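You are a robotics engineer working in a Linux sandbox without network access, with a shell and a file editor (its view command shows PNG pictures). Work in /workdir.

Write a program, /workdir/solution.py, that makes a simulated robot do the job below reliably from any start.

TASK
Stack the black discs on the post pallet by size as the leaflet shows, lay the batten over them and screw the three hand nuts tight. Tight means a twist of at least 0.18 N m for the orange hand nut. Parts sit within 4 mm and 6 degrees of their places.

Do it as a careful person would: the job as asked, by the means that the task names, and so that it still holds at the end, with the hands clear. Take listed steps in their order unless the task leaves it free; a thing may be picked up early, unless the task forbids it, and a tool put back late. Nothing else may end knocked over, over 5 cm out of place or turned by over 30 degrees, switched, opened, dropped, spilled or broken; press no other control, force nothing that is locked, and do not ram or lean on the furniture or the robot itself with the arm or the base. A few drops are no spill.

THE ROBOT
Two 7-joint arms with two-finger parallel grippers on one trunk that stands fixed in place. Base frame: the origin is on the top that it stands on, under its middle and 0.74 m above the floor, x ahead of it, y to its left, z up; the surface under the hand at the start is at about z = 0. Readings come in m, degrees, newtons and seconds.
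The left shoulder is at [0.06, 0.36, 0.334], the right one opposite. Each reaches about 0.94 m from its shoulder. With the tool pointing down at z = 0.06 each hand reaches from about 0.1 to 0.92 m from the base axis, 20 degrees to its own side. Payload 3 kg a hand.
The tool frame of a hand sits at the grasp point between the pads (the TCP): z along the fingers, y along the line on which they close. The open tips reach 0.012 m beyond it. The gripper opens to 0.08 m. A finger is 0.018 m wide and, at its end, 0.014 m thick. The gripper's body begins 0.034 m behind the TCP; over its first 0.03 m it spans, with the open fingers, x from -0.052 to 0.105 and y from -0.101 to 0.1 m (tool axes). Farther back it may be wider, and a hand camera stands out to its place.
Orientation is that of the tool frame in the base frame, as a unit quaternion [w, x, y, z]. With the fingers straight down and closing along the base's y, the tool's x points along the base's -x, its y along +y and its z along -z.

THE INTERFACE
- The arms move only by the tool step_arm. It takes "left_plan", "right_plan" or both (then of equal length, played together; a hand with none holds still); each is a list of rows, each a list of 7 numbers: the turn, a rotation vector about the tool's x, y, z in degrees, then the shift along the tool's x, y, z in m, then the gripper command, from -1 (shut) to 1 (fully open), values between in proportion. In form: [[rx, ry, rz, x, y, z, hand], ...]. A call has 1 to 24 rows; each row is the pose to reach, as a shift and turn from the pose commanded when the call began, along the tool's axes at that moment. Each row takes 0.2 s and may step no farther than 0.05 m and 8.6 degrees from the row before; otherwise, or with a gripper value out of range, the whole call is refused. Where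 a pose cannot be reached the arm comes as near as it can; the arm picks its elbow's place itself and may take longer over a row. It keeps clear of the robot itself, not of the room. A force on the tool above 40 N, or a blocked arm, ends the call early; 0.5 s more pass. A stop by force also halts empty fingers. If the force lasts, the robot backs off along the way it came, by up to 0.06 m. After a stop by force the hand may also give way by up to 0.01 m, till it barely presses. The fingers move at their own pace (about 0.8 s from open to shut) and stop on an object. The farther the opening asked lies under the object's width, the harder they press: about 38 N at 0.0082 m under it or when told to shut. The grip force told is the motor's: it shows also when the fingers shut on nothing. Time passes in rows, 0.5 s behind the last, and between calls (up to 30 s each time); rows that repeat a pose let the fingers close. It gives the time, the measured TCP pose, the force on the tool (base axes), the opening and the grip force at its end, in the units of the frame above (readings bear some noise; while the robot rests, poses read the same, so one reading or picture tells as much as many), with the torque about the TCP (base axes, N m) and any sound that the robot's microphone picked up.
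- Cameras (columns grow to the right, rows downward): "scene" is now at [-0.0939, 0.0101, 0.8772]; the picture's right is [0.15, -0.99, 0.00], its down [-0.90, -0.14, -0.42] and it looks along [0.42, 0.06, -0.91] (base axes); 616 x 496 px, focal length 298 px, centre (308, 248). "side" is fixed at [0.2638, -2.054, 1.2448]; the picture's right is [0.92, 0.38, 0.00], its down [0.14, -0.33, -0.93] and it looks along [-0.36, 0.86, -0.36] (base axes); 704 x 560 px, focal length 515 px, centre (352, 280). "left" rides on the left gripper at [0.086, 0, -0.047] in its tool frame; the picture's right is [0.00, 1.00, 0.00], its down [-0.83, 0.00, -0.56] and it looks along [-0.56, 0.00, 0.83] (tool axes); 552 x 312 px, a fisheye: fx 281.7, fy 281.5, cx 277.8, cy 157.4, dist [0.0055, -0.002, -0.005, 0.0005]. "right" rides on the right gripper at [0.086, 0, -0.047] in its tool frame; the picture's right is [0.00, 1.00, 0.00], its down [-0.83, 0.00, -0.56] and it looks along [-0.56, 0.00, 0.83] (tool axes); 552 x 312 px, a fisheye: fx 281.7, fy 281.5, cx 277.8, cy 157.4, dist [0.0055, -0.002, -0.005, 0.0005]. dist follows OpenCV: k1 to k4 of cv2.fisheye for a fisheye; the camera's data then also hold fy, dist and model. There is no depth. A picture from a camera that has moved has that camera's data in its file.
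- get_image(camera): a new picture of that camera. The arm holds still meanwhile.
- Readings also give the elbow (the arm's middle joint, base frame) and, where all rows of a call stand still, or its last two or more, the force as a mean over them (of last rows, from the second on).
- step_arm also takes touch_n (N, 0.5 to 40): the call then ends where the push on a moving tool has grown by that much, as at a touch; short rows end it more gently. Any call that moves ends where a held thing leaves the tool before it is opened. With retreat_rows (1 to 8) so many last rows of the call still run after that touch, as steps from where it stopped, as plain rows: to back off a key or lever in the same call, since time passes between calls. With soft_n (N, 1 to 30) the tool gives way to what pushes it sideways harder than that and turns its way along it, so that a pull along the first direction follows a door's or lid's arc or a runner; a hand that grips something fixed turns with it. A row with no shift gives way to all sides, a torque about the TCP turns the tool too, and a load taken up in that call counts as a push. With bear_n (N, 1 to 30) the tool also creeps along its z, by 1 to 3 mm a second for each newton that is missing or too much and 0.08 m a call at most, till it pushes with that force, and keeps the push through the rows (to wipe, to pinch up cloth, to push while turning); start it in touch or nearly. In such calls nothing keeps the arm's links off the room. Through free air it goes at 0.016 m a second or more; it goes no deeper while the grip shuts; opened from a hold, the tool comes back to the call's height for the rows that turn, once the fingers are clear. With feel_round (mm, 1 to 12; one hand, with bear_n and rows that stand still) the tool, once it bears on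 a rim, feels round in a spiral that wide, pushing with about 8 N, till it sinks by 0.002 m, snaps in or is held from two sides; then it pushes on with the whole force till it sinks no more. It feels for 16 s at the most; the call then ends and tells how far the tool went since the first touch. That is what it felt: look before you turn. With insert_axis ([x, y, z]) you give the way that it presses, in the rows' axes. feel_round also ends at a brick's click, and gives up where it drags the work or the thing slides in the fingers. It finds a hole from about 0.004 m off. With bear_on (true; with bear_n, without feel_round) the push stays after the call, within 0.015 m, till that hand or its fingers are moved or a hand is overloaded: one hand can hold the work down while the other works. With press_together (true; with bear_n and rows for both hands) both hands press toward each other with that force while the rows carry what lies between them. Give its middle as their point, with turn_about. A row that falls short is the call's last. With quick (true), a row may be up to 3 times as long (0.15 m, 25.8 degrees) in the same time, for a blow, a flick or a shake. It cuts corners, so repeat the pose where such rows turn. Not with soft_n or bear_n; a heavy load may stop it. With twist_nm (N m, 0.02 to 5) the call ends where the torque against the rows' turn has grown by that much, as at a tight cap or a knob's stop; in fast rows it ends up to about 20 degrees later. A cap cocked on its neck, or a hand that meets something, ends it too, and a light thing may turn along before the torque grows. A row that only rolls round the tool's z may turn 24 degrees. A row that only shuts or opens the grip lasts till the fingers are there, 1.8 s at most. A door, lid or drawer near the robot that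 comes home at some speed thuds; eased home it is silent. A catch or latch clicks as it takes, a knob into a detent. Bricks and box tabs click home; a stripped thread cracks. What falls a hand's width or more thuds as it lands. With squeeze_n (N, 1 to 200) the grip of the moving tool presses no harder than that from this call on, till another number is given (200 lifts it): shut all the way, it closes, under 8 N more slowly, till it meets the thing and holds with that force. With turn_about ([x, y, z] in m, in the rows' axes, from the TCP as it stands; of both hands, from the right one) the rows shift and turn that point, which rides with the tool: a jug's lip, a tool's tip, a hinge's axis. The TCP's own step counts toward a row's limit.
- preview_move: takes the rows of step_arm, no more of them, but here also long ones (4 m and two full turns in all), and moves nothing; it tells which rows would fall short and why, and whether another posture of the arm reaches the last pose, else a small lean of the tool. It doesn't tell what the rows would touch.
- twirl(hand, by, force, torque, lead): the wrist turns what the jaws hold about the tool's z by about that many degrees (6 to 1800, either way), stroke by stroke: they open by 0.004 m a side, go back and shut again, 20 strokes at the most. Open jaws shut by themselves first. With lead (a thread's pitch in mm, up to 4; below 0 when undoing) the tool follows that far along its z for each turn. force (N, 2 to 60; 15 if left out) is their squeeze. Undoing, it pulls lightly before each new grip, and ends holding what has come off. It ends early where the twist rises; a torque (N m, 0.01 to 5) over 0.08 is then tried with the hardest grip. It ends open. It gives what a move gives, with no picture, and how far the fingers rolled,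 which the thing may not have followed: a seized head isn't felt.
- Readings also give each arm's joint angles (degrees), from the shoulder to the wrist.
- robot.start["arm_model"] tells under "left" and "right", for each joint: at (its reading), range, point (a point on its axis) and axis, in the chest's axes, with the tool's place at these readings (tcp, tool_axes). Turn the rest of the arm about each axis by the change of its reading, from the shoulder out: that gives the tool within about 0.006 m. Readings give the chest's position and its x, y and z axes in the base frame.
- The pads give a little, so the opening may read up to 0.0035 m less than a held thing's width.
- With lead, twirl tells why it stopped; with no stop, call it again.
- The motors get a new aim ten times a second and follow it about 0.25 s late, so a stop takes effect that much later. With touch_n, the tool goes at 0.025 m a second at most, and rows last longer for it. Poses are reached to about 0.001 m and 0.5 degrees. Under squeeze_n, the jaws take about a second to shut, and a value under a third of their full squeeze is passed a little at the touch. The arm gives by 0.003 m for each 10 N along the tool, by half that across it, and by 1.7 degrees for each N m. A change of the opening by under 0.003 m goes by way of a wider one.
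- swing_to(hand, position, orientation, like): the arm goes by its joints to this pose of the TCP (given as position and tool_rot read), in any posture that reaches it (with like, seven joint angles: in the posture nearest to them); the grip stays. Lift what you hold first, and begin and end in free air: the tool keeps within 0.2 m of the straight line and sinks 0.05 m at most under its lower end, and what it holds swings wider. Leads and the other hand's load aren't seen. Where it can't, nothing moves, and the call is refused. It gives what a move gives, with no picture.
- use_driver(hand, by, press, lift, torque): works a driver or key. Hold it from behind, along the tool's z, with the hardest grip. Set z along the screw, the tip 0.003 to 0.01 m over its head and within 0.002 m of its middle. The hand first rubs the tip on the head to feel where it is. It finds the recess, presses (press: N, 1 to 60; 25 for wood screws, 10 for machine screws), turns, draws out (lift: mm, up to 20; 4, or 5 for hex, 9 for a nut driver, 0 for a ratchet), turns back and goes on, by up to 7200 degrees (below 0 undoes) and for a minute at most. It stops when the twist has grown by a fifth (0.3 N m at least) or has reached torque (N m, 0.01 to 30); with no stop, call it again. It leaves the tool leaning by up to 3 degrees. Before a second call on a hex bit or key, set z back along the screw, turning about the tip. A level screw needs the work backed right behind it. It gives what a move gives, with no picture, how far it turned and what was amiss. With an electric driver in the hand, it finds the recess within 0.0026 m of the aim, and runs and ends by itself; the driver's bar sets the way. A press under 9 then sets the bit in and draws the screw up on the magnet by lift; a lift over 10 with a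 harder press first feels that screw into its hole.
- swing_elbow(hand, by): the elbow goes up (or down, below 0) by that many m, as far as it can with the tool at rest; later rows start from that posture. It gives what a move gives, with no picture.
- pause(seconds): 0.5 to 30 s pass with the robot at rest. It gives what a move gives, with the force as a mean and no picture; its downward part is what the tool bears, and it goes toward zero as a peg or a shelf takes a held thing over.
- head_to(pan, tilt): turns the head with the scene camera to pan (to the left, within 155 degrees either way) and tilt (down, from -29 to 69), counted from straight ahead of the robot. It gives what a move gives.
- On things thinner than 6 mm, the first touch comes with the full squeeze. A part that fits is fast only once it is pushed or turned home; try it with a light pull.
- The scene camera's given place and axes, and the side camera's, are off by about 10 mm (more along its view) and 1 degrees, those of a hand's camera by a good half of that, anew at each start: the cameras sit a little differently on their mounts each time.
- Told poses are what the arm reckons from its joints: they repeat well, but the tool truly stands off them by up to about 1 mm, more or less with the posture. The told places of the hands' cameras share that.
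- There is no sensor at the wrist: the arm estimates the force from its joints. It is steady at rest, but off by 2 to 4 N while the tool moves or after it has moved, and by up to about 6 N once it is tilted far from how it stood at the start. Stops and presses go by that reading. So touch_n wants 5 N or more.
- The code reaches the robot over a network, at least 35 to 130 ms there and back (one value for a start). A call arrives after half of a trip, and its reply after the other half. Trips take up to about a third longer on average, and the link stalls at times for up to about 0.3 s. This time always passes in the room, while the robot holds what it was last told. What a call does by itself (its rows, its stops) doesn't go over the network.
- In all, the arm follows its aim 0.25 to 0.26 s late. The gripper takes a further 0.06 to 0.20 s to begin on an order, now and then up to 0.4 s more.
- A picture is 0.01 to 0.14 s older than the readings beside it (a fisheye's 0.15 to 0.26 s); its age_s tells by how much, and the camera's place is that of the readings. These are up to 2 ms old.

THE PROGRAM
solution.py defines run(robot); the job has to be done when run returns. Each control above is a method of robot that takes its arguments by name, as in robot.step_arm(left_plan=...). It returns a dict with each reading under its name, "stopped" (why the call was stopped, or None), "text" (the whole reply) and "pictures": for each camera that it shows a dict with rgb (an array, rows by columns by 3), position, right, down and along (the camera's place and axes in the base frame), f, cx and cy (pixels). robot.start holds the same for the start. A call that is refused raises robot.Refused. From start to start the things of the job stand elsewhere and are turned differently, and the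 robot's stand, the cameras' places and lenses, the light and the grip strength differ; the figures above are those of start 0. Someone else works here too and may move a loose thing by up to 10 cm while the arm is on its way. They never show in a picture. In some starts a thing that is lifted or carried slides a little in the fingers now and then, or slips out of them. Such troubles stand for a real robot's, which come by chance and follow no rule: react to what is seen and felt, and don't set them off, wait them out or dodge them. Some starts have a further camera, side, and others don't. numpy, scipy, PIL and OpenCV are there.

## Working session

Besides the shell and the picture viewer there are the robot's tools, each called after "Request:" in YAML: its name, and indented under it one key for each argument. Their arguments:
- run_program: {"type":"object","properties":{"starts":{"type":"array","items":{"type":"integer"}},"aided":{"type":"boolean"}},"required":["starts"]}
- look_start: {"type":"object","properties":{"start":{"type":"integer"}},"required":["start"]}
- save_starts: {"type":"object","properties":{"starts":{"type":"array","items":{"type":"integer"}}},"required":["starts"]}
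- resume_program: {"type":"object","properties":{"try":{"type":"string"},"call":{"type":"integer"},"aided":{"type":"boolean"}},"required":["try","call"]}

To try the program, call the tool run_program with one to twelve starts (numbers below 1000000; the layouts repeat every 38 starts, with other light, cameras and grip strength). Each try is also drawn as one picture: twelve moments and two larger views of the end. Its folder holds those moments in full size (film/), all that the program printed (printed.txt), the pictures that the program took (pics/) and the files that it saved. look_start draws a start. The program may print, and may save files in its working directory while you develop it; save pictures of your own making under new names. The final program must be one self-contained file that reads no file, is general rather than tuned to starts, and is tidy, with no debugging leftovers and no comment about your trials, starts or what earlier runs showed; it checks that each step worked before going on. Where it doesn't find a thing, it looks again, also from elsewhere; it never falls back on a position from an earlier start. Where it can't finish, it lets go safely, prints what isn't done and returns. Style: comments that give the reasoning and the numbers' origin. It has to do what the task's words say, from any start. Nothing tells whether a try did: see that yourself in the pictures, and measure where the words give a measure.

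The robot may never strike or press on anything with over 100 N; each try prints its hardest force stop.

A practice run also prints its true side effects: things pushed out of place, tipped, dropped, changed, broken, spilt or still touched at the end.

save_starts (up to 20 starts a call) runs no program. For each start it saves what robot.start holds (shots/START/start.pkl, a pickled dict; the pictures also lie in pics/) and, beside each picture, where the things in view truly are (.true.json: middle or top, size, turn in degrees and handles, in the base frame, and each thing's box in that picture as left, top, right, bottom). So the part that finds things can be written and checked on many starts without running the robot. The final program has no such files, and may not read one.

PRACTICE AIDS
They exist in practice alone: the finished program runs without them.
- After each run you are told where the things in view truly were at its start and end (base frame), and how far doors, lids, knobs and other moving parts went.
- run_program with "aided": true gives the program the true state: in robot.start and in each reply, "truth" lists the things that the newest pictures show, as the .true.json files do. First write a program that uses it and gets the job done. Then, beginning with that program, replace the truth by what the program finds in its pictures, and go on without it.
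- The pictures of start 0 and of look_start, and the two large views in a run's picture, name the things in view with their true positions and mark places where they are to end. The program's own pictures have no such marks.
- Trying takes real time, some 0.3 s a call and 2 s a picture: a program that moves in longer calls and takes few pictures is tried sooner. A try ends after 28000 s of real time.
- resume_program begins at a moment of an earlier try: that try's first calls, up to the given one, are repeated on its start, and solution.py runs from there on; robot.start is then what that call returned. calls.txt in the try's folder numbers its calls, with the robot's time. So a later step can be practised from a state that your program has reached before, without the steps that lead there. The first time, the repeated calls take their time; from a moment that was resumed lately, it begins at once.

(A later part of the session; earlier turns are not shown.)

```bash
cd /workdir && cat src/d_shot.py src/e_pallet.py src/f_parts.py
```

```text
# ---------------------------------------------------------------------------------------------
# Pictures, and fitting known outlines to them
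# ---------------------------------------------------------------------------------------------

def told_mount(picture, P, R):
    """A hand camera's turn (rotation vector) and place in the tool's frame, as the robot tells them."""
    axes = np.array([picture['right'], picture['down'], picture['along']]).T
    return np.array([*Rotation.from_matrix(R.T @ axes).as_rotvec(), *(R.T @ (picture['position'] - P))])


def circle(radius, count=48):
    angle = np.linspace(0, 2 * np.pi, count, endpoint=False)
    return radius * np.stack([np.cos(angle), np.sin(angle), 0 * angle], 1)


def box(x, y, z):
    """Points all over a box; with a fisheye, its corners alone would not span its picture."""
    return np.stack(np.meshgrid(*[np.linspace(*ends, 7) for ends in (x, y, z)]), -1).reshape(-1, 3)


def grid(x, y, z, pitch):
    """Points on a level plane, with x along the columns and y along the rows."""
    X, Y = np.meshgrid(np.arange(x[0], x[1] + pitch / 2, pitch), np.arange(y[0], y[1] + pitch / 2, pitch))
    return np.stack([X, Y, np.full_like(X, z)], -1)


def sample(image, pixels):
    pixels = np.asarray(pixels, np.float32)
    flat = pixels.reshape(len(pixels), -1, 2)
    return cv2.remap(image, flat, None, cv2.INTER_LINEAR, borderMode=cv2.BORDER_REPLICATE).reshape(pixels.shape[:-1])


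class Shot:
    """A picture from a hand's camera, with the pose of that hand.

    The mount is shared by all shots of a hand, so that calibrating it corrects earlier shots too."""

    def __init__(self, picture, pose, opening, mount):
        self.pose, self.mount = pose, mount
        self.focal, self.centre = np.array([picture['f'], picture['fy']]), np.array([picture['cx'], picture['cy']])
        self.distortion = [*picture['dist'][::-1], 1.0]
        # Logarithms make contrasts the same in any light; the 10 keeps the grain down in the dark.
        red, green, blue = np.log(cv2.GaussianBlur(picture['rgb'].astype(np.float32), (0, 0), 0.7) + 10).transpose(2, 0, 1)
        self.light, self.redness, self.paleness = (red + green) / 2, red - green, blue - red
        self.fingers = [box((-0.012, 0.012), side * (opening / 2 + np.array(y)), z) @ pose[1].T + pose[0]
                        for side in (1, -1) for y, z in (((-0.002, 0.018), (-0.012, 0.013)), ((0.002, 0.030), (-0.04, -0.005)))]

    def camera(self):
        P, R = self.pose
        return P + R @ self.mount[3:], R @ Rotation.from_rotvec(self.mount[:3]).as_matrix()

    def project(self, points):
        origin, axes = self.camera()
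        local = (points - origin) @ axes
        aside = norm(local[..., :2], axis=-1) + 1e-12
        angle = np.arctan2(aside, local[..., 2])
        bent = angle * np.polyval(self.distortion, np.minimum(angle, 1.3) ** 2)      # 1.3 rad lies past the corners
        return self.centre + self.focal * local[..., :2] * (bent / aside)[..., None]

    def clear_of(self, bodies=(), margin=2):
        """Which pixels show neither the fingers nor these convex bodies (each given as points)."""
        mask = np.zeros(self.light.shape, np.float32)
        mask[3:-3, 3:-3] = 1
        for body in (*self.fingers, *bodies):
            hull = cv2.convexHull(self.project(body).round().astype(np.int32))
            cv2.fillConvexPoly(mask, hull, 0)
            cv2.polylines(mask, [hull], True, 0, 2 * margin)
        return mask


def find_edges(shot, image, points, onward, reach, line=False):
    """Looks across an outline that runs counterclockwise, up to reach pixels to either side, for where
    the image rises outward most steeply, or for a thin dark line.

    Returns the pixels found, the outline's normals in the picture and how strong each find is."""
    pixels = shot.project(points)
    along = shot.project(points + 1e-5 * onward) - pixels
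    along /= norm(along, axis=1, keepdims=True)
    normals = np.stack([-along[:, 1], along[:, 0]], 1)
    steps = np.arange(-reach - 2.5, reach + 2.6, 0.5)
    across = pixels[:, None] + steps[:, None] * normals[:, None]
    profile = sum(sample(image, across + shift * along[:, None]) for shift in (-1, 0, 1)) / 3
    if line:
        response = np.minimum(profile[:, :-8], profile[:, 8:]) - profile[:, 4:-4]
    else:
        response = profile[:, 6:-2] - profile[:, 2:-6]
    steps = steps[4:-4]
    best = 1 + (response * (1 - 0.3 * (steps / reach) ** 2))[:, 1:-1].argmax(1)       # near finds are likelier
    before, peak, after = (response[np.arange(len(best)), best + i] for i in (-1, 0, 1))
    between = ((after - before) / (2 * np.maximum(2 * peak - before - after, 1e-6))).clip(-1, 1)
    return pixels + (steps[best] + 0.5 * between)[:, None] * normals, normals, peak
# ---------------------------------------------------------------------------------------------
# Finding the pallet by what is printed on its deck, and calibrating the cameras on it
# ---------------------------------------------------------------------------------------------

RING_RADIUS = (0.0315, 0.0265, 0.0215)       # the rings printed round the posts
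RINGS = np.concatenate([circle(radius) + (x, 0, DECK_Z) for radius, x in zip(RING_RADIUS, POST_X)])
RINGS_ONWARD = np.tile(np.cross(UP, circle(1.0)), (3, 1))
RINGS_FOUND = 0.05                           # the rings score about 0.15, other print about 0.03
PRINT_PITCH = 0.0005
PRINT_GRID = grid((-0.144, 0.144), (-0.064, 0.064), DECK_Z, PRINT_PITCH)


def upright(xy, radius, low, high):
    return np.concatenate([circle(radius, 24) + at(xy, z) for z in np.linspace(low, high, 4)])


def posts_of(pallet):
    return [pallet.to_base(upright((x, 0), POST_RADIUS + 0.001, DECK_Z, POST_TOP)) for x in POST_X]


def ink(shot, points, pitch, hidden=(), black=np.inf):
    """A top view of the thin dark lines (under 0.007 wide) at a grid of points, and where it is valid.

    It is not valid behind the hidden bodies, nor on broad patches that are darker than the rest by black."""
    pixels = shot.project(points)
    light = sample(shot.light, pixels)
    kernel = np.ones((2 * int(round(0.0035 / pitch)) + 1,) * 2, np.uint8)
    ground = cv2.morphologyEx(light, cv2.MORPH_CLOSE, kernel)
    valid = (sample(shot.clear_of(hidden), pixels) > 0.99) & (cv2.erode(ground, kernel) > np.median(ground) - black)
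    return ground - light, valid


def search_rings(shot, frame, span, heights):
    """The best place for the three rings within span of a frame's origin: (score, pallet, height).

    A camera that sits too low or high on its mount shows the deck at another height."""
    pitch, yaws = 0.0015, np.arange(0, 360, 1.0)
    from_middle = norm(grid((-0.039, 0.039), (-0.039, 0.039), 0, pitch), axis=-1)
    to_end = turn(yaws)[:, :2, 0] * POST_X[2] / pitch
    best = (-1.0, None, None)
    for height in heights:
        points = frame.to_base(grid((-span[0], span[0]), (-span[1], span[1]), height, pitch))
        dark, valid = ink(shot, points, pitch)
        dark = np.minimum(dark, 0.08) * valid                  # faint lines count as much as bold ones
        maps = []
        for radius in RING_RADIUS:
            on, near = (np.exp(-0.5 * ((from_middle - radius) / width) ** 2) for width in (0.001, 0.003))
            maps.append(cv2.filter2D(dark, -1, (on / on.sum() - near / near.sum()).astype(np.float32)))
        rows, columns = np.unravel_index(np.argpartition(-maps[1], 300, axis=None)[:300], dark.shape)
        middles = np.stack([columns, rows], 1)[:, None]
        scores = np.array([sample(score, middles + side * to_end) for score, side in zip(maps, (-1, 0, 1))])
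        total = scores.sum(0) + 3 * scores.min(0)
        i, j = np.unravel_index(total.argmax(), total.shape)
        if total[i, j] > best[0]:
            best = (total[i, j], Thing('pallet', points[rows[i], columns[i], :2], wrap(frame.yaw + yaws[j])), height)
    return best


def find_rings(shot, pallet, reach, height=DECK_Z):
    """Where the rings show near their expected place: (points on the pallet, pixels, normals)."""
    pixels, normals, strength = find_edges(shot, shot.light, pallet.to_base(RINGS) + (height - DECK_Z) * UP,
                                           RINGS_ONWARD @ turn(pallet.yaw).T, reach, line=True)
    seen = (strength > 0.015) & (sample(shot.clear_of(posts_of(pallet)), pixels) > 0.99)
    return RINGS[seen], pixels[seen], normals[seen]


def calibrate(shots, pallet):
    """Corrects the mount of the shots' camera so that they all put the rings in one place.

    The shots are taken at several yaws and heights: only the true mount makes them agree.
    Returns the pallet's place and the shots that show it."""
    searches = [search_rings(shot, pallet, (0.17, 0.08), DECK_Z + np.arange(-0.024, 0.025, 0.003)) for shot in shots]
    good = [i for i, (score, found, _) in enumerate(searches) if score > RINGS_FOUND and abs(wrap(found.yaw - pallet.yaw)) < 8]
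    if np.ptp([0] + [wrap(yaw_of(shots[i].pose[1]) - yaw_of(shots[good[0]].pose[1])) for i in good]) < 80:
        raise Setback('the pallet shows in too few pictures to calibrate a camera')
    finds = [find_rings(shots[i], searches[i][1], 3, searches[i][2]) for i in good]
    shots = [shots[i] for i in good]
    mount, told = shots[0].mount, shots[0].mount.copy()
    spread = np.array([0.01] * 3 + [0.006] * 3)         # a mount is off by about 0.6 degrees and 0.006

    def misses(values):
        mount[:] = told + spread * values[:6]
        trial = Thing('pallet', values[6:8], values[8])
        return np.concatenate([((shot.project(trial.to_base(points)) - pixels) * normals).sum(1)
                               for shot, (points, pixels, normals) in zip(shots, finds)] + [0.3 * values[:6]])

    values = np.array([0.0] * 6 + [*pallet.xy, pallet.yaw])
    for _ in range(2):
        values = least_squares(misses, values, loss='soft_l1', f_scale=0.3, x_scale='jac').x
        miss, pallet = np.median(abs(misses(values))), Thing('pallet', values[6:8], values[8])
        finds = [find_rings(shot, pallet, 2) for shot in shots]
    if miss > 0.6:                                      # pixels; the arm's own errors leave 0.1 to 0.3
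        mount[:] = told
        raise Setback('the pictures of the pallet do not agree')
    return pallet, shots


def learn_print(shots, pallet):
    """The deck's rings and labels in the pallet's frame. The labels stay in sight beside full stacks."""
    total, weights = 0, 1e-6
    for shot in shots:
        points = pallet.to_base(PRINT_GRID)
        dark, valid = ink(shot, points, PRINT_PITCH, posts_of(pallet))
        weight = valid * (0.2 / norm(points - shot.camera()[0], axis=-1)) ** 6       # near views are the sharpest
        total, weights = total + weight * dark, weights + weight
    return (total / weights).astype(np.float32)


def align_print(shot, pallet, pattern, hidden):
    """Moves the pallet, by up to some 0.004, till its print matches the shot: (likeness, pallet).

    hidden(pallet) gives the bodies known to stand in front of the deck; a stray disc is told by its black."""
    x, y = PRINT_GRID[..., 0], PRINT_GRID[..., 1]
    for blur in (5, 5, 3, 2, 1.5, 1.5):
        dark, valid = ink(shot, pallet.to_base(PRINT_GRID), PRINT_PITCH, hidden(pallet), black=0.9)
        if (pattern * valid).sum() < 0.1 * pattern.sum():
            return 0.0, pallet
        seen, known = (cv2.GaussianBlur(image * valid, (0, 0), blur) for image in (dark, pattern))
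        by_y, by_x = np.gradient(known, PRINT_PITCH)
        # seen = gain * (known, shifted and turned a little) + offset
        terms = np.stack([-by_x, -by_y, by_x * y - by_y * x, known, np.ones_like(x)], -1)[valid]
        dx, dy, angle, gain, _ = np.linalg.lstsq(terms, seen[valid], rcond=None)[0]
        if gain < 0.05:
            return 0.0, pallet
        pallet = Thing('pallet', pallet.to_base([dx / gain, dy / gain, 0])[:2], pallet.yaw + np.degrees(angle / gain))
    return np.corrcoef(seen[valid], known[valid])[0, 1], pallet


def search_print(shot, pallet, pattern, hidden):
    """The likeliest places of the print within 0.13 and 40 degrees of where the pallet was."""
    pitch, places = 4 * PRINT_PITCH, []
    small = cv2.GaussianBlur(pattern, (0, 0), 2)[::4, ::4]
    small = small - cv2.GaussianBlur(small, (0, 0), 4)
    for yaw in pallet.yaw + np.arange(-40, 41, 2.0):
        frame = Thing('pallet', pallet.xy, yaw)
        points = frame.to_base(grid((-0.274, 0.274), (-0.194, 0.194), DECK_Z, pitch))
        dark, valid = ink(shot, points, pitch, hidden)
        score = cv2.matchTemplate(np.minimum(dark, 0.3) * valid, small, cv2.TM_CCORR)
        _, peak, _, (column, row) = cv2.minMaxLoc(score)
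        places.append((peak, Thing('pallet', points[row + len(small) // 2, column + small.shape[1] // 2, :2], yaw)))
    return [place for _, place in sorted(places, key=lambda entry: -entry[0])[:4]]
# ---------------------------------------------------------------------------------------------
# Finding the loose parts and the leaflet
# ---------------------------------------------------------------------------------------------

TABLE = ((-0.06, 0.76), (-0.78, 0.78))       # the extent of the table top in x and y
BATTEN_HOLE = 0.0055                         # radius
NUT_HUB = 0.005                              # a nut's lobed head stands on a narrow hub this high


def outline_of(kind):
    """A part's outline from above, counterclockwise: points, and the way onward at each."""
    radius = SIZE[kind][0] / 2
    if kind == 'batten':
        along, across = np.linspace(-1, 1, 50) * (BATTEN_LENGTH / 2 - 0.004), np.linspace(-1, 1, 10) * (radius - 0.004)
        half = [(x, -radius, 0, 1, 0, 0) for x in along] + [(BATTEN_LENGTH / 2, y, 0, 0, 1, 0) for y in across]
        whole = np.concatenate([half, np.negative(half)])
        return whole[:, :3], whole[:, 3:]
    points = circle(radius, 72)
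    if kind == 'nut':                         # six lobes, with hollows 0.0028 deep between them
        points *= 1 - 0.0014 / radius * (1 - np.cos(6 * np.radians(np.arange(0, 360, 5))))[:, None]
    onward = np.roll(points, -1, 0) - np.roll(points, 1, 0)
    return points, onward / norm(onward, axis=1, keepdims=True)


def bodies_of(things):
    """Convex sets of points that cover these things, to hide them in a shot."""
    bodies = []
    for thing in things:
        if thing.kind == 'leaflet':
            length, depth, height = np.add(LEAFLET_SIZE, 0.03)
            points = box((-length / 2, length / 2), (-depth / 2, depth / 2), (0, height))
            points[:, 1] *= 1.1 - points[:, 2] / height
        elif thing.kind == 'pallet':
            points = box(*[(-side / 2 - 0.003, side / 2 + 0.003) for side in DECK_SIZE], (0, DECK_Z))
            bodies += posts_of(thing)
        else:                                 # 0.001 wider, for the play of a part on its post
            rim, onward = outline_of(thing.kind)
            rim = (rim + 0.001 * np.cross(onward, UP))[::3]
            points = np.concatenate([rim, rim + SIZE[thing.kind][1] * UP])
        bodies.append(thing.to_base(points))
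    return bodies


@dataclass
class Sighting:
    part: Thing
    swell: float             # by how much the outline seen lies outside the part's own
    likeness: float          # the share of the outline in view along which an edge was found
    in_view: float           # the share of the outline that is in view
    distance: float          # from the camera


def fit_part(shot, part, reaches, clear):
    """Fits a part's silhouette to the shot, looking for it within each of these reaches (pixels) in turn."""
    points, onward = outline_of(part.kind)
    outward = np.cross(onward, UP)
    rim = len(points)
    if part.kind == 'batten':                 # seen from near, its ends are out of the picture but its holes are not
        points = np.concatenate([points] + [circle(BATTEN_HOLE, 24) + (x, 0, 0) for x in POST_X])
        onward = np.concatenate([onward] + [np.cross(UP, circle(1.0, 24))] * 3)
        outward = np.concatenate([outward, np.zeros((72, 3))])
    image, least = (shot.light, 0.12) if part.kind in DISCS else (-shot.redness, 0.05)
    origin, swell = shot.camera()[0], 0.0
    # What a step costs, against a miss of one pixel: 0.001 in x and y, a degree of yaw, 0.001 of swell.
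    cost = np.diag([0.05, 0.05, 1e3 if part.kind in DISCS else 0.05, 0.05])
    for reach in reaches:
        # The silhouette follows the foot of the sides that face the camera, and the top of the others.
        on_top = ((part.to_own(origin) - points) * outward).sum(1) <= 0
        level = np.where(on_top, SIZE[part.kind][1], NUT_HUB * (part.kind == 'nut'))
        outline = part.to_base(points + swell * outward + level[:, None] * UP)
        ways, expected = onward @ turn(part.yaw).T, shot.project(outline)
        pixels, normals, strength = find_edges(shot, image, outline, ways, reach)
        strong = strength > least
        if len(points) > rim:
            pixels[rim:], _, strength = find_edges(shot, shot.light, outline[rim:], ways[rim:], reach)
            strong[rim:] = strength > 0.08
        in_view = sample(clear, expected) > 0.99
        used = in_view & strong & (sample(clear, pixels) > 0.99)
        if used.sum() < 8:
            return Sighting(part, 0.0, 0.0, in_view.mean(), norm(at(part.xy, part.z) - origin))
        off = ((pixels - expected) * normals).sum(1) + 0.5       # in the logarithm, blur draws an edge to its dark side
        moves = ((0.001, 0, 0), (0, 0.001, 0), np.radians(np.cross(UP, outline - at(part.xy, 0))),
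                 0.001 * outward @ turn(part.yaw).T)
        slopes = np.stack([((shot.project(outline + 0.01 * np.array(move)) - expected) * normals).sum(1) * 100
                           for move in moves], 1)
        weight = used * 1.0
        for _ in range(6):                                        # stray edges lose their weight
            step = np.linalg.solve(slopes.T @ (weight[:, None] * slopes) + cost ** 2, slopes.T @ (weight * off))
            miss = off - slopes @ step
            weight = used / (1 + (miss / (0.25 * reach)) ** 2)
        part, swell = replace(part, xy=part.xy + 0.001 * step[:2], yaw=part.yaw + step[2]), swell + 0.001 * step[3]
    return Sighting(part, swell, (used & (abs(miss) < 1.3)).sum() / in_view.sum(), in_view.mean(),
                    norm(at(part.xy, part.z) - origin))


def disc_like(radius):
    return min(DISCS, key=lambda kind: abs(SIZE[kind][0] / 2 - radius))


def sight_part(shot, guess, clear):
    """Fits a part whose place is known to within 0.006; a disc's size and a nut's yaw are open."""
    reach = max(3.0, 0.006 * shot.focal[0] / norm(at(guess.xy, guess.z) - shot.camera()[0]))
    sighting = fit_part(shot, guess, (reach, reach / 2 + 1), clear)
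    part = sighting.part
    if part.kind in DISCS:
        trials = [replace(part, kind=disc_like(SIZE[part.kind][0] / 2 + sighting.swell))]
    else:
        trials = [replace(part, yaw=part.yaw + more) for more in ((0, 20, 40) if part.kind == 'nut' else (0,))]
    return max((fit_part(shot, trial, (reach / 3 + 2, 3, 2), clear) for trial in trials), key=lambda s: s.likeness)


def is_sound(sighting, in_view=0.6, likeness=0.78):
    """Sizes differ by 0.005 in radius; blur shrinks or swells an outline by up to a pixel."""
    return (sighting.likeness > likeness and sighting.in_view >= in_view
            and abs(sighting.swell) < 0.0012 + sighting.distance / 280)


def find_parts(shot, hidden, z=0.0):
    """All parts that a shot shows lying at a height: dark and red patches whose outlines fit."""
    pitch = 0.002
    points = grid(*TABLE, z + 0.008, pitch)
    pixels = shot.project(points)
    clear = shot.clear_of(hidden)
    valid = (sample(clear, pixels) > 0.99) & (norm((points - shot.camera()[0])[..., :2], axis=-1) < 0.48)
    if valid.sum() < 1000:
        return []
    light, redness = (seen - np.median(seen[valid]) for seen in (sample(shot.light, pixels), sample(shot.redness, pixels)))
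    guesses = []
    for darker in (0.6, 1.0, 1.5):            # the darker levels tell a disc from the hand's shadow round it
        patches = valid & (light < -darker) & (redness < 0.15)
        patches = cv2.morphologyEx(patches.astype(np.uint8), cv2.MORPH_CLOSE, np.ones((5, 5), np.uint8))
        depth = cv2.distanceTransform(patches, cv2.DIST_L2, 5) * pitch
        peaks = (depth == cv2.dilate(depth, np.ones((15, 15)))) & (depth > 0.014) & (depth < 0.038)
        for row, column in np.argwhere(peaks):
            around = circle((depth[row, column] + 0.015) / pitch)[None, :, :2] + (column, row)
            if sample(patches, around).mean() < 0.3:
                guesses.append(Thing(disc_like(depth[row, column]), points[row, column, :2]))
    patches = cv2.morphologyEx((valid & (redness > 0.17)).astype(np.uint8), cv2.MORPH_OPEN, np.ones((3, 3), np.uint8))
    for contour in cv2.findContours(patches, cv2.RETR_EXTERNAL, cv2.CHAIN_APPROX_SIMPLE)[0]:
        middle, sides, angle = cv2.minAreaRect(contour)
        xy = points[0, 0, :2] + pitch * np.array(middle)
        if 0.02 < pitch * min(sides) and pitch * max(sides) < 0.07:
            guesses.append(Thing('nut', xy))
        elif 0.025 < pitch * min(sides) < 0.07 and 0.12 < pitch * max(sides) < 0.3:
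            # If an end is out of view, the middle lies off the patch's, one way or the other.
            yaw, missing = angle + 90 * (sides[1] > sides[0]), BATTEN_LENGTH - pitch * max(sides)
            guesses += [Thing('batten', xy + way * missing / 2 * turn(yaw)[:2, 0], yaw)
                        for way in ((1, -1) if missing > 0.008 else (0,))]
    found, tried = [], []
    for guess in guesses:
        if not any(norm(guess.xy - xy) < 0.006 for xy in tried):
            tried.append(guess.xy)
            found.append(sight_part(shot, replace(guess, z=z), clear))
    return best_of([sighting for sighting in found if is_sound(sighting)])


def best_of(sightings):
    """Of sightings that overlap, the nearest and clearest."""
    kept = []
    for one in sorted(sightings, key=lambda s: s.distance / (s.likeness * s.in_view)):
        if all(distance_from(other.part, at(one.part.xy, 0)) > 0.005 for other in kept):
            kept.append(one)
    return kept


def count_discs(shot, xy, kind):
    """How many discs sit on a post: below the top one's far rim the picture is dark, above it not."""
    rim = outline_of(kind)[0]
    away = xy - shot.camera()[0][:2]
    rim = rim[rim[:, :2] @ away > 0.5 * norm(rim[0]) * norm(away)]
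    levels = DECK_Z + (np.arange(COUNT[kind] + 2) + 0.5) * SIZE[kind][1]
    light = sample(shot.light, shot.project(rim + at(xy, 0) + levels[:, None, None] * UP))
    steps = np.median(np.diff(light, axis=0), axis=1)
    return steps.argmax() + 1 if steps.max() > 0.45 else 0       # the step at a rim is 0.75 to 2, at print under 0.3


def find_leaflet(shots):
    """The leaflet's place: where its face toward the cameras is white along its border and its surroundings are not."""
    length, depth, height = LEAFLET_SIZE
    slope = np.hypot(height, depth / 2)

    def border(inset):
        """Points along the foot and the two sides of the face; up is measured along its slope."""
        spots = [(x, inset) for x in np.linspace(-0.45, 0.45, 12) * length]
        spots += [(side * (length / 2 - inset), up) for side in (1, -1) for up in np.linspace(0.1, 0.9, 6) * slope]
        x, up = np.transpose(spots)
        return np.stack([x, -depth / 2 * (1 - up / slope), height * up / slope], 1)

    views = []
    for shot in shots:
        clear = shot.clear_of()
        table = shot.project(grid(*TABLE, 0, 0.02))
        on_table = sample(clear, table) > 0.99
        paler, lighter = (image - np.median(sample(image, table)[on_table]) for image in (shot.paleness, shot.light))
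        white = cv2.morphologyEx(((paler > 0.22) & (lighter > -0.5)).astype(np.float32), cv2.MORPH_CLOSE, np.ones((5, 5)))
        views.append((shot, cv2.GaussianBlur(white, (0, 0), 1.5), clear))

    def score(places, inset):
        total = np.zeros(len(places))
        for shot, white, clear in views:
            inside, outside = (shot.project(border(way) @ np.swapaxes(turn(places[:, 2]), 1, 2)
                                            + (places * [1, 1, 0])[:, None]) for way in (inset, -inset))
            total += ((sample(white, inside) - sample(white, outside)) * sample(clear, inside) * sample(clear, outside)).sum(1)
        return total

    # It stands to be read from the robot, so its length lies across x.
    places = np.stack(np.meshgrid(np.arange(0.25, 0.76, 0.025), np.arange(-0.5, 0.51, 0.025), np.arange(-130, -49, 10)), -1)
    for inset, step in ((0.025, (0.008, 0.008, 2.5)), (0.012, (0.003, 0.003, 1.0)), (0.007, (0, 0, 0))):
        places = places.reshape(-1, 3)
        scores = score(places, inset)
        best = places[scores.argmax()]
        places = best + np.stack(np.meshgrid(*[np.arange(-4, 5) * size for size in step]), -1)
    return Thing('leaflet', best[:2], best[2]) if scores.max() > 10 else None
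```

```bash
cd /workdir && cat src/f_stray.py src/g_table.py
```

```text
# ---------------------------------------------------------------------------------------------
# Finding a disc or nut that has fallen and stands on edge, leans or lies on top of something
# ---------------------------------------------------------------------------------------------

STRAY_FOUND = 0.6                            # a part's contrast is 0.7 to 1.5, that of print or shadow up to 0.5


def stray_evidence(shot, kind, things):
    """For each pixel: 1 where it has this kind's colour and no known thing explains that, -1 where it
    has another, and less where a known thing may hide the part. The first of the things is the pallet."""
    if kind == 'nut':                         # redder than the table by 0.9
        coloured, alike = (shot.redness - np.median(shot.redness) - 0.45) / 0.1, ('nut',)
        unexplained = 1.0
    else:
        darkest, usual = np.percentile(shot.light, (1, 60))
        coloured, alike = ((usual - shot.light) / (usual - darkest) - 0.45) / 0.1, DISCS
        # The trunk is black too, and it is dark under the deck: of the pallet only the deck's top counts.
        trunk = [box((-0.1, 0.075), (-0.05, 0.05), (0, 0.11)), upright((-0.01, 0), 0.04, 0.1, 0.3)]
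        deck = things[0].to_base(box(*[(-side / 2, side / 2) for side in DECK_SIZE], (DECK_Z, DECK_Z)))
        unexplained = shot.clear_of(trunk) * np.maximum(shot.clear_of(bodies_of(things[:1]), 1), 1 - shot.clear_of([deck], 1))
    unexplained = unexplained * shot.clear_of(bodies_of([thing for thing in things if thing.kind in alike]), 1)
    unhidden = 0.7 * shot.clear_of() + 0.3 * shot.clear_of(bodies_of(things), 1)
    return coloured.clip(-1, 1) * np.where(coloured > 0, unexplained, unhidden)


def contrast(views, size, middles, axes):
    """For trial poses of a short cylinder: the evidence just inside its silhouettes less that just outside."""
    # Round half of one rim, along the side, and back by the other rim.
    angle = np.radians([*range(0, 181, 30), 180])
    half = np.array([size[0] * np.cos(angle), size[0] * np.sin(angle), [size[1]] * 7 + [0]]).T / 2
    total, weights = 0, 1e-6
    for shot, evidence in views:
        sight = middles - shot.camera()[0]
        facing = axes * np.where((axes * sight).sum(1, keepdims=True) > 0, -1, 1)
        sideways = np.cross(facing, sight)
        sideways /= norm(sideways, axis=1, keepdims=True) + 1e-12
        outline = np.concatenate([half, -half]) @ np.stack([sideways, np.cross(sideways, facing), facing], 1)
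        centre = shot.project(middles[:, None])
        spokes = shot.project(middles[:, None] + outline) - centre
        spokes *= 1 - 0.7 / (norm(spokes, axis=2, keepdims=True) + 1e-6)       # blur shrinks a patch by 0.7 pixels
        inside, outside = (np.mean([sample(evidence, centre + scale * spokes) for scale in scales], (0, 2))
                           for scales in ((0.7, 0.9), (1.1, 1.25)))
        weight = (abs(centre[:, 0] - shot.centre) < shot.centre).all(1) / (sight ** 2).sum(1)
        total, weights = total + weight * (inside - outside), weights + weight
    return total / weights


def sunk(points, pallet):
    """How deep points lie in the table or the deck."""
    return -np.minimum(points[..., 2], distance_from(pallet, points)).clip(None, 0)


def fit_stray(views, size, place, pallet):
    """The best pose of a short cylinder near a place: (contrast, middle, upward axis).

    Each round keeps the best tenth of the poses and scatters new ones round them, ever more closely."""
    dice = np.random.default_rng(0)
    middles, axes = np.tile(place, (60, 1)), np.zeros((60, 3))
    for spread in 0.7 ** np.arange(9):
        middles = middles.repeat(10, 0) + dice.normal(0, 0.006 * spread, (600, 3))
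        axes = axes.repeat(10, 0) + dice.normal(0, 0.5 * spread, (600, 3))
        axes /= np.copysign(norm(axes, axis=1, keepdims=True), axes[:, 2:])
        uphill = UP - axes * axes[:, 2:]
        lowest = middles - size[1] / 2 * axes - size[0] / 2 * uphill / (norm(uphill, axis=1, keepdims=True) + 1e-9)
        scores = contrast(views, size, middles, axes) - 40 * sunk(lowest, pallet)
        kept = np.argsort(-scores)[:60]
        middles, axes = middles[kept], axes[kept]
    return scores.max(), middles[0], axes[0]


def find_stray(shots, kind, things, span):
    """A part that is not among the things, in whatever pose, or None. span bounds its y."""
    size = (0.0285, SIZE[kind][1] - NUT_HUB) if kind == 'nut' else SIZE[kind]        # of a nut, its head
    views = [(shot, stray_evidence(shot, kind, things)) for shot in shots]

    def support(points):
        return sum(sample(evidence, shot.project(points)) for shot, evidence in views)

    places = np.concatenate([grid((0, wall_behind(things) - 0.06), span, z, 0.008) for z in np.arange(0.008, 0.13, 0.012)])
    places = places[support(places) > 1.5]
    room = room_gap(np.insert(places, 3, 0, 1)[:, None], things)
    places = places[(room > 0) & (np.minimum(room, places[:, 2]) < 0.035)]            # it rests on something
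    fits = []
    while len(places) and len(fits) < 3:
        place = places[contrast(views, size, places, UP + 0 * places).argmax()]
        fits.append(fit_stray(views, size, place, things[0]))
        places = places[norm(places - place, axis=1) > size[0]]
    score, middle, axis = max(fits, key=lambda fit: fit[0], default=(0, None, None))
    if score < STRAY_FOUND:
        return None
    parts = []
    for x, y, z in (axis, -axis):
        foot = middle - (SIZE[kind][1] - size[1] / 2) * np.array([x, y, z])
        parts.append(Thing(kind, foot[:2], np.degrees(np.arctan2(y, x)), foot[2], np.degrees(np.arccos(z))))
    if kind != 'nut':
        return parts[0]
    # A nut's hub is on the side where it shows, and where it has room.
    hubs = np.array([part.to_base(circle(0.007, 12) + 0.001 * UP) for part in parts])
    return parts[(support(hubs) / len(views) - 200 * sunk(hubs, things[0])).mean(1).argmax()]


def right_way_up(shot, nut):
    """A nut fitted to a slanting view as standing on its hub, or the same lying on its head if the hole shows so."""
    height = SIZE['nut'][1]
    head, eye = nut.to_base((height + NUT_HUB) / 2 * UP), shot.camera()[0]
    farther = head + (head - eye) * NUT_HUB / (eye - head)[2]       # the same silhouette, but a hub's height lower
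    light = sample(shot.light, shot.project(np.array([circle(0.0025, 12) + at(xy, nut.z + height) for xy in (nut.xy, farther)])))
    return nut if light[0].mean() < light[1].mean() else Thing('nut', farther[:2], nut.yaw, nut.z + height, 180.0)


# ---------------------------------------------------------------------------------------------
# What is on the table, and the looks that tell it
# ---------------------------------------------------------------------------------------------

# Views as (x, y, yaw) for the left hand, mirrored for the right. Leaning by 25 degrees at z = 0.42,
# a camera sees about 0.55 by 0.95 of the table. The second round sees behind what the first does not.
SURVEYS = (((0.38, 0.50, -90), (0.38, 0.42, 0), (0.38, 0.15, -90), (0.38, 0.0, 0)),
           ((0.20, 0.68, -90), (0.55, 0.45, -90), (0.52, 0.10, 0), (0.22, 0.04, -90)))
OVER_Z = 0.19                                # from here a camera shows the whole deck past a held part
PRINT_FOUND = 0.75                           # the print matches by 0.9 and more in its true place


class Table:
    """Keeps track of the pallet, the leaflet and the parts."""

    def __init__(self, robot, arms):
        self.robot, self.arms = robot, arms
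        self.mounts, self.prints = {}, {}
        self.pallet = self.leaflet = None
        self.span = None                     # the least and greatest y at which there surely is table
        self.loose = []
        self.mounted = []                    # parts on the pallet, in its frame
        self.doubted = None                  # a part that did not show from close by as it was listed

    def things(self, but=None):
        known = [self.pallet, self.leaflet, *self.loose, *[self.pallet.carrying(part) for part in self.mounted]]
        return [thing for thing in known if thing is not None and thing is not but]

    def missing(self, kind):
        return COUNT[kind] - sum(part.kind == kind for part in self.loose + self.mounted)

    def park(self, hand):
        if norm(self.arms.aim[hand][0] - PARK[hand][0]) > 0.01:
            self.arms.travel(hand, *PARK[hand], self.things())

    def move(self, hand, P, R):
        """Takes a hand to a pose; the other one gets out of the way first."""
        self.park(OTHER[hand])
        self.arms.travel(hand, P, R, self.things())

    def shoot(self, hand):
        """A picture is up to 0.26 s old, so the hand first comes to rest."""
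        self.arms.reading = self.robot.pause(seconds=0.5)
        picture, pose = self.robot.get_image(camera=hand)['pictures'][hand], self.arms.pose(hand)
        if hand not in self.mounts:
            self.mounts[hand] = told_mount(picture, *pose)
        return Shot(picture, pose, self.arms.opening(hand), self.mounts[hand])

    def look_round(self, views):
        shots = []
        for hand in sorted(HANDS, key=lambda hand: -norm(self.arms.aim[hand][0] - PARK[hand][0])):
            for x, y, yaw in views:
                self.move(hand, np.array([x, y * SIDE[hand], 0.42]), down(yaw * SIDE[hand], 25))
                shots.append(self.shoot(hand))
        return shots

    def views_of_pallet(self, hand):
        """Four poses that show the deck from all round, at two heights."""
        choices = []
        for z in (0.17, 0.23):
            poses = []
            for twist in np.arange(TWIST_RANGE[0] + 10, TWIST_RANGE[1], 10):
                # The camera looks 34 degrees inward, so its axis meets the deck this far from under the TCP.
                R = from_polar(hand, (*reach_of(hand, self.pallet.xy), z, twist, 0))[1]
                ideal = at(self.pallet.xy, z) + (0.68 * z - 0.077) * R[:, 0]
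                reach, bearing = reach_of(hand, ideal)
                P = from_polar(hand, (np.clip(reach, *PLAIN_REACH), bearing, z, 0, 0))[0]
                if (norm(P - ideal) < 0.05 and can_twist(hand, P, yaw_of(R))
                        and self.arms.path_clearance(hand, [(P, R)], self.things()) > 0.025):
                    poses.append((P, R))
            choices += [poses] if poses else []
        return [poses[round(i / 3 * (len(poses) - 1))] for i, poses in enumerate((choices * 4)[:4])]

    def find_all(self, rounds):
        """Finds the pallet and the leaflet, calibrates both cameras, and lists the parts."""
        shots = [shot for views in SURVEYS[:rounds] for shot in self.look_round(views)]
        heights = DECK_Z + np.array([-0.008, 0, 0.008])
        score, pallet, _ = max((search_rings(shot, Thing('table', np.array([0.4, 0.0])), (0.35, 0.6), heights)
                                for shot in shots), key=lambda found: found[0])
        leaflet = find_leaflet(shots)
        if score < RINGS_FOUND or leaflet is None:
            raise Setback('the pallet or the leaflet is not to be seen')
        self.pallet, self.leaflet = pallet, leaflet
        for hand in HANDS[::-1]:
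            own = [shot for shot in shots if shot.mount is self.mounts[hand]]
            for pose in self.views_of_pallet(hand):
                self.move(hand, *pose)
                own.append(self.shoot(hand))
            self.pallet, good = calibrate(own, self.pallet)
            self.prints[hand] = learn_print(good, self.pallet)
        self.leaflet = find_leaflet(shots) or leaflet
        self.list_parts(shots)
        self.span = np.percentile([thing.xy[1] for thing in self.things()], (0, 100))

    def list_parts(self, shots):
        """Lists the parts on the table and, where some are missing, those that have fallen on the deck."""
        on_pallet = bodies_of([self.leaflet] + [self.pallet.carrying(part) for part in self.mounted])
        sightings = [one for shot in shots for one in find_parts(shot, on_pallet + bodies_of([self.pallet]))]
        self.loose = [one.part for one in best_of(sightings)]
        if any(self.missing(kind) > 0 for kind in COUNT):
            sightings = [one for shot in shots for one in find_parts(shot, on_pallet + posts_of(self.pallet), DECK_Z)
                         if (abs(self.pallet.seeing(one.part).xy) < np.divide(DECK_SIZE, 2)).all()]
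            self.loose += [one.part for one in best_of(sightings)]

    def survey(self):
        """Lists the parts anew, with a second round of looks if the first does not show them all. Returns the shots."""
        shots, before = [], self.loose
        for views in SURVEYS:
            shots += self.look_round(views)
            self.list_parts(shots)
            # A disc or nut that is listed again in the doubted place only seems to lie flat.
            if self.doubted and self.doubted.kind != 'batten':
                self.loose = [part for part in self.loose if norm(part.xy - self.doubted.xy) > 0.008]
            if all(self.missing(kind) <= 0 for kind in COUNT):
                break
        # A part that another has fallen on still shows half of its outline.
        for part in before:
            if (self.missing(part.kind) > 0 and not part.lean and room_gap(part_balls(part), self.loose) > -0.005
                    and any(is_sound(fit_part(shot, part, (2,), shot.clear_of()), 0.9, 0.55) for shot in shots)):
                self.loose.append(part)
        self.doubted = None
        return shots

    def find_strays(self, shots):
        """Seeks the discs and nuts that a survey's shots did not show lying flat, with more looks at the pallet."""
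        kinds = [kind for kind in (*DISCS, 'nut') for _ in range(self.missing(kind))]
        hand = min(HANDS, key=lambda hand: abs(reach_of(hand, self.pallet.xy)[0] - 0.5))
        for pose in self.views_of_pallet(hand) if kinds else ():
            self.move(hand, *pose)
            shots = shots + [self.shoot(hand)]
        for kind in kinds:
            part = find_stray(shots, kind, self.things(), self.span + (-0.06, 0.06))
            self.loose += [part] if part else []

    def yaws_over(self, hand, seat):
        """The yaws at which a hand can work over a seat, best first: with the camera over the labels."""
        xy = self.pallet.carrying(seat).xy
        if out_of_reach(hand, xy):
            return []
        return [yaw for yaw in self.pallet.yaw + 90 + np.array([0, 25, -25, 50, -50]) if can_twist(hand, xy, yaw) and
                self.arms.path_clearance(hand, [(at(xy, z), down(yaw)) for z in (STACK_TOP, OVER_Z)], [self.leaflet]) > 0.012]

    def hands_for(self, seat):
        """The hands that can work over a seat, the one that is out already first."""
        return sorted((hand for hand in HANDS if self.yaws_over(hand, seat)),
                      key=lambda hand: -norm(self.arms.aim[hand][0] - PARK[hand][0]))

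    def locate_pallet(self, hand, shot, seat, in_hand):
        """Takes the pallet's place from a shot over a seat, full or not. Returns whether its print showed."""
        def hidden(pallet):
            return posts_of(pallet) + bodies_of(in_hand + [pallet.carrying(part) for part in self.mounted + [seat]])

        likeness, pallet = align_print(shot, self.pallet, self.prints[hand], hidden)
        if likeness < PRINT_FOUND:
            places = search_print(shot, self.pallet, self.prints[hand], bodies_of(in_hand))
            likeness, pallet = max((align_print(shot, place, self.prints[hand], hidden) for place in places),
                                   key=lambda found: found[0])
        if likeness >= PRINT_FOUND:
            self.pallet = pallet
        return likeness >= PRINT_FOUND

    def look_over(self, hand, seat, grasp=None):
        """Brings a hand over a seat by sight, also if the pallet has been shifted. Returns the last shot."""
        misses = 0
        for _ in range(5):
            yaws, xy = self.yaws_over(hand, seat), self.pallet.carrying(seat).xy
            if not yaws:
                raise Setback('the %s hand cannot work over the pallet' % hand)
            # Not found: from another side, and then from higher up, which shows more.
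            P, R = at(xy, OVER_Z + 0.03 * max(misses - 1, 0)), down(yaws[misses % len(yaws)])
            if norm(P - self.arms.aim[hand][0]) > 0.003 or angle_between(R, self.arms.aim[hand][1]) > 3:
                self.move(hand, P, R)
            shot = self.shoot(hand)
            found = self.locate_pallet(hand, shot, seat, [grasp.part_at(*shot.pose)] if grasp else [])
            if found and not misses and norm(self.pallet.carrying(seat).xy - xy) < 0.015:
                return shot
            misses = 0 if found else misses + 1
        raise Setback('the pallet is not to be seen')

    def sight_seat(self, shot, seat):
        """The sighting of the batten or a nut in its seat, or None. One that sits 0.004 higher shows 0.003 off."""
        part = self.pallet.carrying(seat)
        sighting = sight_part(shot, part, shot.clear_of(posts_of(self.pallet)))
        return sighting if sighting.likeness > 0.5 and norm(sighting.part.xy - part.xy) < 0.003 else None

    def shows(self, shot, seat):
        """Whether a shot from over a seat shows a part in it."""
        if seat.kind not in DISCS:
            return self.sight_seat(shot, seat) is not None
        return count_discs(shot, self.pallet.carrying(seat).xy, seat.kind) * SIZE[seat.kind][1] > seat.z - DECK_Z + 0.001
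```

```bash
cd /workdir && sed -n 1,260p src/h_job.py
```

```text
# ---------------------------------------------------------------------------------------------
# The job
# ---------------------------------------------------------------------------------------------

# The TCP's height over a part's underside: the tips, 0.012 longer, stay 0.004 off what is below.
GRIP_Z = {'large': 0.020, 'medium': 0.017, 'small': 0.016, 'batten': 0.016, 'nut': 0.016}
HOVER = 0.042                                # over the grip's height: for a close look, and over any loose part
BATTEN_GRIP = 0.025                          # gripped this far off its middle, the camera sees the middle hole
LOWEST_Z = POST_TOP - 0.031                  # lower than this the palm, 0.034 behind the TCP, meets the posts
TILTS = (-25, 55)                            # how far a hand can lean just over the table
TRIES = 7                                    # for each step

# A nut slides down its post to the thread, and from there takes six turns to meet the batten.
PITCH = 0.00125
SEATED_Z = STACK_TOP + SIZE['batten'][1]
THREAD_Z = SEATED_Z + 6 * PITCH
NUT_OPENING = 0.042                          # open fingers go round the lobes with 0.005 to spare
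# The wrist's torque reading wanders by as much as the 0.18 N m asked for, so the pads serve as a
# clutch: they slip round the lobes at 0.013 N m for each newton of squeeze.
SPINNING = (24, 15)                          # degrees a row and newtons; too light to drag the pallet round
TIGHTENING = (6, 30)                         # gives about 0.39 N m


def seats():
    """Where the parts belong, in the pallet's frame and in the leaflet's order."""
    discs = [Thing(kind, np.array([x, 0.0]), 0.0, DECK_Z + level * SIZE[kind][1])
             for kind, x in zip(DISCS, POST_X) for level in range(COUNT[kind])]
    nuts = [Thing('nut', np.array([x, 0.0]), 0.0, THREAD_Z) for x in POST_X]
    return discs + [Thing('batten', np.zeros(2), 0.0, STACK_TOP)] + nuts


def name_of(seat):
    if seat.kind in DISCS:
        return '%s disc %d' % (seat.kind, round((seat.z - DECK_Z) / SIZE[seat.kind][1]) + 1)
    return 'the batten' if seat.kind == 'batten' else 'the nut on the %s post' % DISCS[POST_X.index(seat.xy[0])]


@dataclass(eq=False)
class Grasp:
    """A part, and the pose of the tool that grips it as it lies."""
    hand: str
    part: Thing
    P: np.ndarray
    R: np.ndarray
    width: float                             # of the part between the pads
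    opening: float                           # of the fingers on their way down
    final: bool = False                      # whether the part can go on the pallet in this grasp

    def part_at(self, P, R):
        """The part's place when the tool has carried it to a pose."""
        x, y, z = P + R @ self.R.T @ (at(self.part.xy, self.part.z) - self.P)
        return Thing(self.part.kind, np.array([x, y]), self.part.yaw + yaw_of(R) - yaw_of(self.R), z)

    def back(self, height):
        """The place back along the fingers that is higher by so much."""
        return self.P + self.R[:, 2] * height / self.R[2, 2]

    def hover(self):
        return self.back(HOVER), self.R

    def levelling(self):
        """The tool's tilt that lays the part most nearly flat, and the lean that then remains."""
        x, y, z = self.part.axes()[:, 2] @ turn(yaw_of(self.R))
        more = np.arange(TILTS[0], TILTS[1] + 1, 5) - tilt_of(self.R)
        upward = (rot(1, np.radians(more)) @ (x, y, z))[:, 2]
        leans = np.degrees(np.arccos((upward if self.part.kind == 'nut' else abs(upward)).clip(-1, 1)))
        best = (leans.clip(12) + 0.05 * abs(more)).argmin()          # a lean is not known more closely than that
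        return tilt_of(self.R) + more[best], leans[best]

    def levelled(self):
        """The grasp as it will be when a part that had tumbled is set down."""
        tilt = self.levelling()[0]
        R = down(yaw_of(self.R), tilt)
        balls = placed(part_balls(self.part, self.P, self.R), at(self.P, 0), R)
        height = max((balls[:, 3] - balls[:, 2]).max(), least_height(tilt))
        return replace(self, part=Thing(self.part.kind, balls[:, :2].mean(0)), P=at(self.P, height), R=R)


def least_height(tilt):
    """How low the TCP may go over the table. Leaning far, the hand's body is lower than the tips; both keep 0.004 off."""
    return max(0.018 if tilt else 0.016, 0.052 * np.sin(np.radians(tilt)) - 0.040 * np.cos(np.radians(tilt)) + 0.004)


def grasps_of(hand, part, tilt=0, offsets=(BATTEN_GRIP,), play=(0.01, 0.01)):
    """Ways to grip a part. The batten is gripped across, at these offsets from its middle. A round part
    is gripped from any side; if it leans, about across its level diameter; if on edge, also by its faces.

    play is the room between the part and each of the open fingers."""
    diameter, height = SIZE[part.kind]
    if part.kind == 'batten':
        sides = [(part.yaw + end, offset, diameter) for offset in offsets for end in (0, 180)]
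    elif 20 < part.lean < 160:
        sides = [(part.yaw + end + more, 0.0, diameter) for more in (0, 12, -12, 24, -24) for end in (0, 180)]
        sides += [(part.yaw + end, 0.0, height) for end in (90, -90) if abs(part.lean - 90) < 15]
    else:
        sides = [(yaw, 0.0, diameter) for yaw in range(0, 360, 15)]
    # A leaning finger reaches lowest with a corner, which is to meet the part's widest place.
    corner = max(0.012 * np.sin(np.radians(tilt)) - 0.009 * np.cos(np.radians(tilt)), 0.0)
    balls, P = part_balls(part), part.middle()
    P[2] = max((balls[:, 2] - balls[:, 3]).min() + max(GRIP_Z[part.kind], least_height(tilt)), P[2] + 0.003)
    return [Grasp(hand, part, P + down(yaw) @ (-offset - corner, (play[0] - play[1]) / 2, 0), down(yaw, tilt), width, width + sum(play))
            for yaw, offset, width in sides if width + sum(play) < 0.0801]


class Job:
    def __init__(self, robot):
        self.robot = robot
        self.arms = Arms(robot)
        self.table = Table(robot, self.arms)
        self.held = None                     # the grasp, while a part is in a hand
        self.setbacks = 0                    # in the step under way
        self.threaded = None                 # the seat whose part was last felt going on its post
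        self.dice = np.random.default_rng(0)

    # ---- Fetching ----

    def plain_grasp(self, grasps):
        """The first of these grasps that has room in the plain posture; after a setback, any of them."""
        def room_of(grasp):
            def along(poses):
                return self.arms.path_clearance(grasp.hand, poses, self.table.things(but=grasp.part), grasp.opening)

            room = along([(grasp.P, grasp.R), grasp.hover()])
            ways = (way_up(to_polar(grasp.hand, *grasp.hover()), CARRY_Z, swerve) for swerve in (0, SWERVE))
            return room if room < 0 else min(room, max(along(sum(legs_between(grasp.hand, way, 0.04), [])) for way in ways))

        grasps = [grasp for grasp in grasps if can_twist(grasp.hand, grasp.P, yaw_of(grasp.R))]
        if self.setbacks > 1:
            self.dice.shuffle(grasps)
        return first_roomy(grasps, room_of)

    def final_grasp(self, parts, seat):
        """An upright grasp by a hand that reaches the seat too, with little to turn on the way."""
        grasps = []
        for hand in self.table.hands_for(seat):
            twist = twist_of(hand, self.table.pallet.xy, self.table.yaws_over(hand, seat)[0])
            own = [grasp for part in parts for grasp in grasps_of(hand, part) if not out_of_reach(hand, grasp.P)]
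            grasps += sorted(own, key=lambda grasp: abs(twist_of(hand, grasp.P, yaw_of(grasp.R)) - twist))
        grasp = self.plain_grasp(grasps)
        return grasp and replace(grasp, final=True)

    def any_grasp(self, part):
        """A grasp that will do for shifting a part, leaning or with little play if need be.

        Leaning by 45 degrees a hand comes within 0.13 of its own column's axis, by 55 within 0.114."""
        hands = sorted(HANDS, key=lambda hand: reach_of(hand, part.xy)[0])
        offsets = sorted(np.arange(-10, 11) / 100, key=abs)
        plays = ((0.01, 0.01), (0.004, 0.004), (0.004, 0.016), (0.016, 0.004))
        tilt_groups = ((0, 15, -15, 30, TILTS[0]), (40, 45, 50, TILTS[1]))
        # Let go at a lean of up to 45 degrees, a disc lies down; a nut on its head takes two goes.
        # Where there is no room for such a grasp, the part is first taken to where there is.
        for most, play, tilts in product((max(45, part.lean - 78), 180), plays, tilt_groups):
            grasps = [grasp for hand in hands for tilt in tilts for grasp in grasps_of(hand, part, tilt, offsets, play)]
            if part.lean:
                grasps = sorted((grasp for grasp in grasps if grasp.levelling()[1] <= most),
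                                key=lambda grasp: grasp.levelling()[1] // 20)
            grasp = self.plain_grasp(grasps)
            if grasp:
                return grasp
        return None

    def choose_grasp(self, seat):
        """A grasp on a part that has fallen on the pallet or tumbled, else on one for this seat or,
        if all of those are hemmed in, on the nearest neighbour."""
        for part in self.table.loose:
            grasp = (part.z or part.lean) and self.any_grasp(part)
            if grasp:
                return grasp
        parts = [part for part in self.table.loose if part.kind == seat.kind]
        if not parts:
            raise Setback('no such part is to be seen')
        grasp = self.final_grasp([part for part in parts if not part.lean], seat)
        others = sorted((other for other in self.table.loose if other.kind != seat.kind),
                        key=lambda other: room_gap(part_balls(other), parts[:1]))
        for part in parts + others[:3]:
            grasp = grasp or self.any_grasp(part)
        if grasp is None:
            raise Setback('there is no room to grip it')
        return grasp

    def holds(self, grasp):
        """The pads give by up to 0.0035, and a nut is 0.002 narrower between its lobes."""
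        return -0.006 < self.arms.opening(grasp.hand) - grasp.width < 0.003

    def look_closely(self, grasp):
        """Corrects a grasp by a look from its hover pose. Returns None for a nut that turns out to lie on its head."""
        table, known = self.table, grasp.part
        shot = table.shoot(grasp.hand)
        near = [thing for thing in table.things(but=known) if thing.kind in SIZE and distance_from(thing, grasp.P) < 0.06]
        sighting = sight_part(shot, known, shot.clear_of(bodies_of(near)))
        part = sighting.part
        # Less of the outline will do than in a search; it may merge with the dark under the deck.
        if not is_sound(sighting, 0.3, 0.5) or part.kind != known.kind or norm(part.xy - known.xy) > 0.012:
            table.loose.remove(known)
            table.doubted = known
            raise Setback('it is no longer where it was')
        if part.kind == 'nut' and grasp.final:
            part = right_way_up(shot, part)
        table.loose[table.loose.index(known)] = part
        R = turn(part.yaw - known.yaw if part.kind == 'batten' else 0) @ grasp.R
        P = at(part.xy, part.z) + R @ grasp.R.T @ (grasp.P - at(known.xy, known.z))
        return None if part.lean else replace(grasp, part=part, P=P, R=R)

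    def pick(self, grasp):
        """Grips a part and lifts it. One that has tumbled is known from many sides already; any other gets a close look."""
        arms, hand = self.arms, grasp.hand
        arms.jaws[hand] = min(grasp.opening, 0.08)
        self.table.move(hand, *grasp.hover())
        grasp = grasp if grasp.part.lean else self.look_closely(grasp)
        if grasp is None:
            return
        part = grasp.part
        # Quickly till the tips are 0.005 over the part, then by feel.
        if arms.straight(hand, grasp.back(min(part_balls(part)[:, 2:].sum(1).max() + 0.02 - grasp.P[2], HOVER)), grasp.R):
            arms.straight(hand, grasp.P, stride=0.004, touch_n=TOUCH_N)
        if norm(arms.pose(hand)[0] - grasp.P) > 0.005:
            raise Setback('the fingers met something on their way down')
        arms.grip(hand, 0, squeeze_n=200)
        P, R = arms.pose(hand)
        # The fingers have drawn the part to their middle, and the batten into line with them.
        across = R[:2, 1]
        part = replace(part, xy=part.xy + across * (across @ (P[:2] - part.xy)),
                       yaw=yaw_of(R) if part.kind == 'batten' else part.yaw)
        if not self.holds(grasp):
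            raise Setback('the fingers did not close on it')
        self.table.loose.remove(grasp.part)
        grasp = replace(grasp, part=part, P=P, R=R)
        self.held, arms.load[hand] = grasp.levelled() if part.lean else grasp, part_balls(part, P, R)
        if not (arms.straight(hand, grasp.back(HOVER)) and self.holds(grasp)):
            raise Setback('it slipped from the fingers')

    def free_spots(self, hands):
        """Poses for setting the held part down with room round it; near ones that these hands reach come first."""
        grasp, things = self.held, self.table.things()
        twist, tilt = to_polar(grasp.hand, *self.arms.aim[grasp.hand])[3], tilt_of(grasp.R)
        spots = grid((0.10, 0.60), self.table.span.clip(-0.6, 0.6), 0, 0.02).reshape(-1, 3)
        # Near one arm's column, that arm is too cramped and is in the way of the other; likewise at the trunk.
        short = np.max([PLAIN_REACH[0] + 0.03 - reach_of(hand, spots)[0] for hand in HANDS] + [0.2 - spots[:, 0]], 0)
        beyond = np.min([out_of_reach(hand, spots, 0.03) for hand in hands or HANDS], 0)
        cost = norm(spots[:, :2] - self.arms.aim[grasp.hand][0][:2], axis=1) + 10 * np.maximum(short, beyond)
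        options = []
        # The batten may fit in only if it is turned; a hand leans farthest with its camera toward its column.
        turns = (0, 30, -30, 60, -60, 90, -90) if grasp.part.kind == 'batten' else (0, -twist) if tilt > 20 else (0,)
        for more in turns:
            for spot, way in zip(spots, cost):
                P, R = from_polar(grasp.hand, (*reach_of(grasp.hand, spot), grasp.P[2] - grasp.part.z, twist + more, tilt))
                options.append((way + abs(more) / 1000, P, R))
        balls = np.array([placed(self.arms.load[grasp.hand], P, R) for _, P, R in options])
        rooms = room_gap(balls, things)
        return [options[i][1:] for i in np.argsort([way + 20 * max(0.035 - room, 0) for (way, _, _), room in zip(options, rooms)])
                if rooms[i] > 0.012 and norm(grasp.part_at(*options[i][1:]).xy - grasp.part.xy) > 0.03]

    def way_to_spot(self, P, R):
        """A way for the held part to just over a spot, or None."""
        arms, hand, things = self.arms, self.held.hand, self.table.things()
        over = P + HOVER * UP
        fits = can_twist(hand, P, yaw_of(R)) and arms.path_clearance(hand, [(P, R), (over, R)], things) > 0.008
        return arms.way_to(hand, over, R, things) if fits else None
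```

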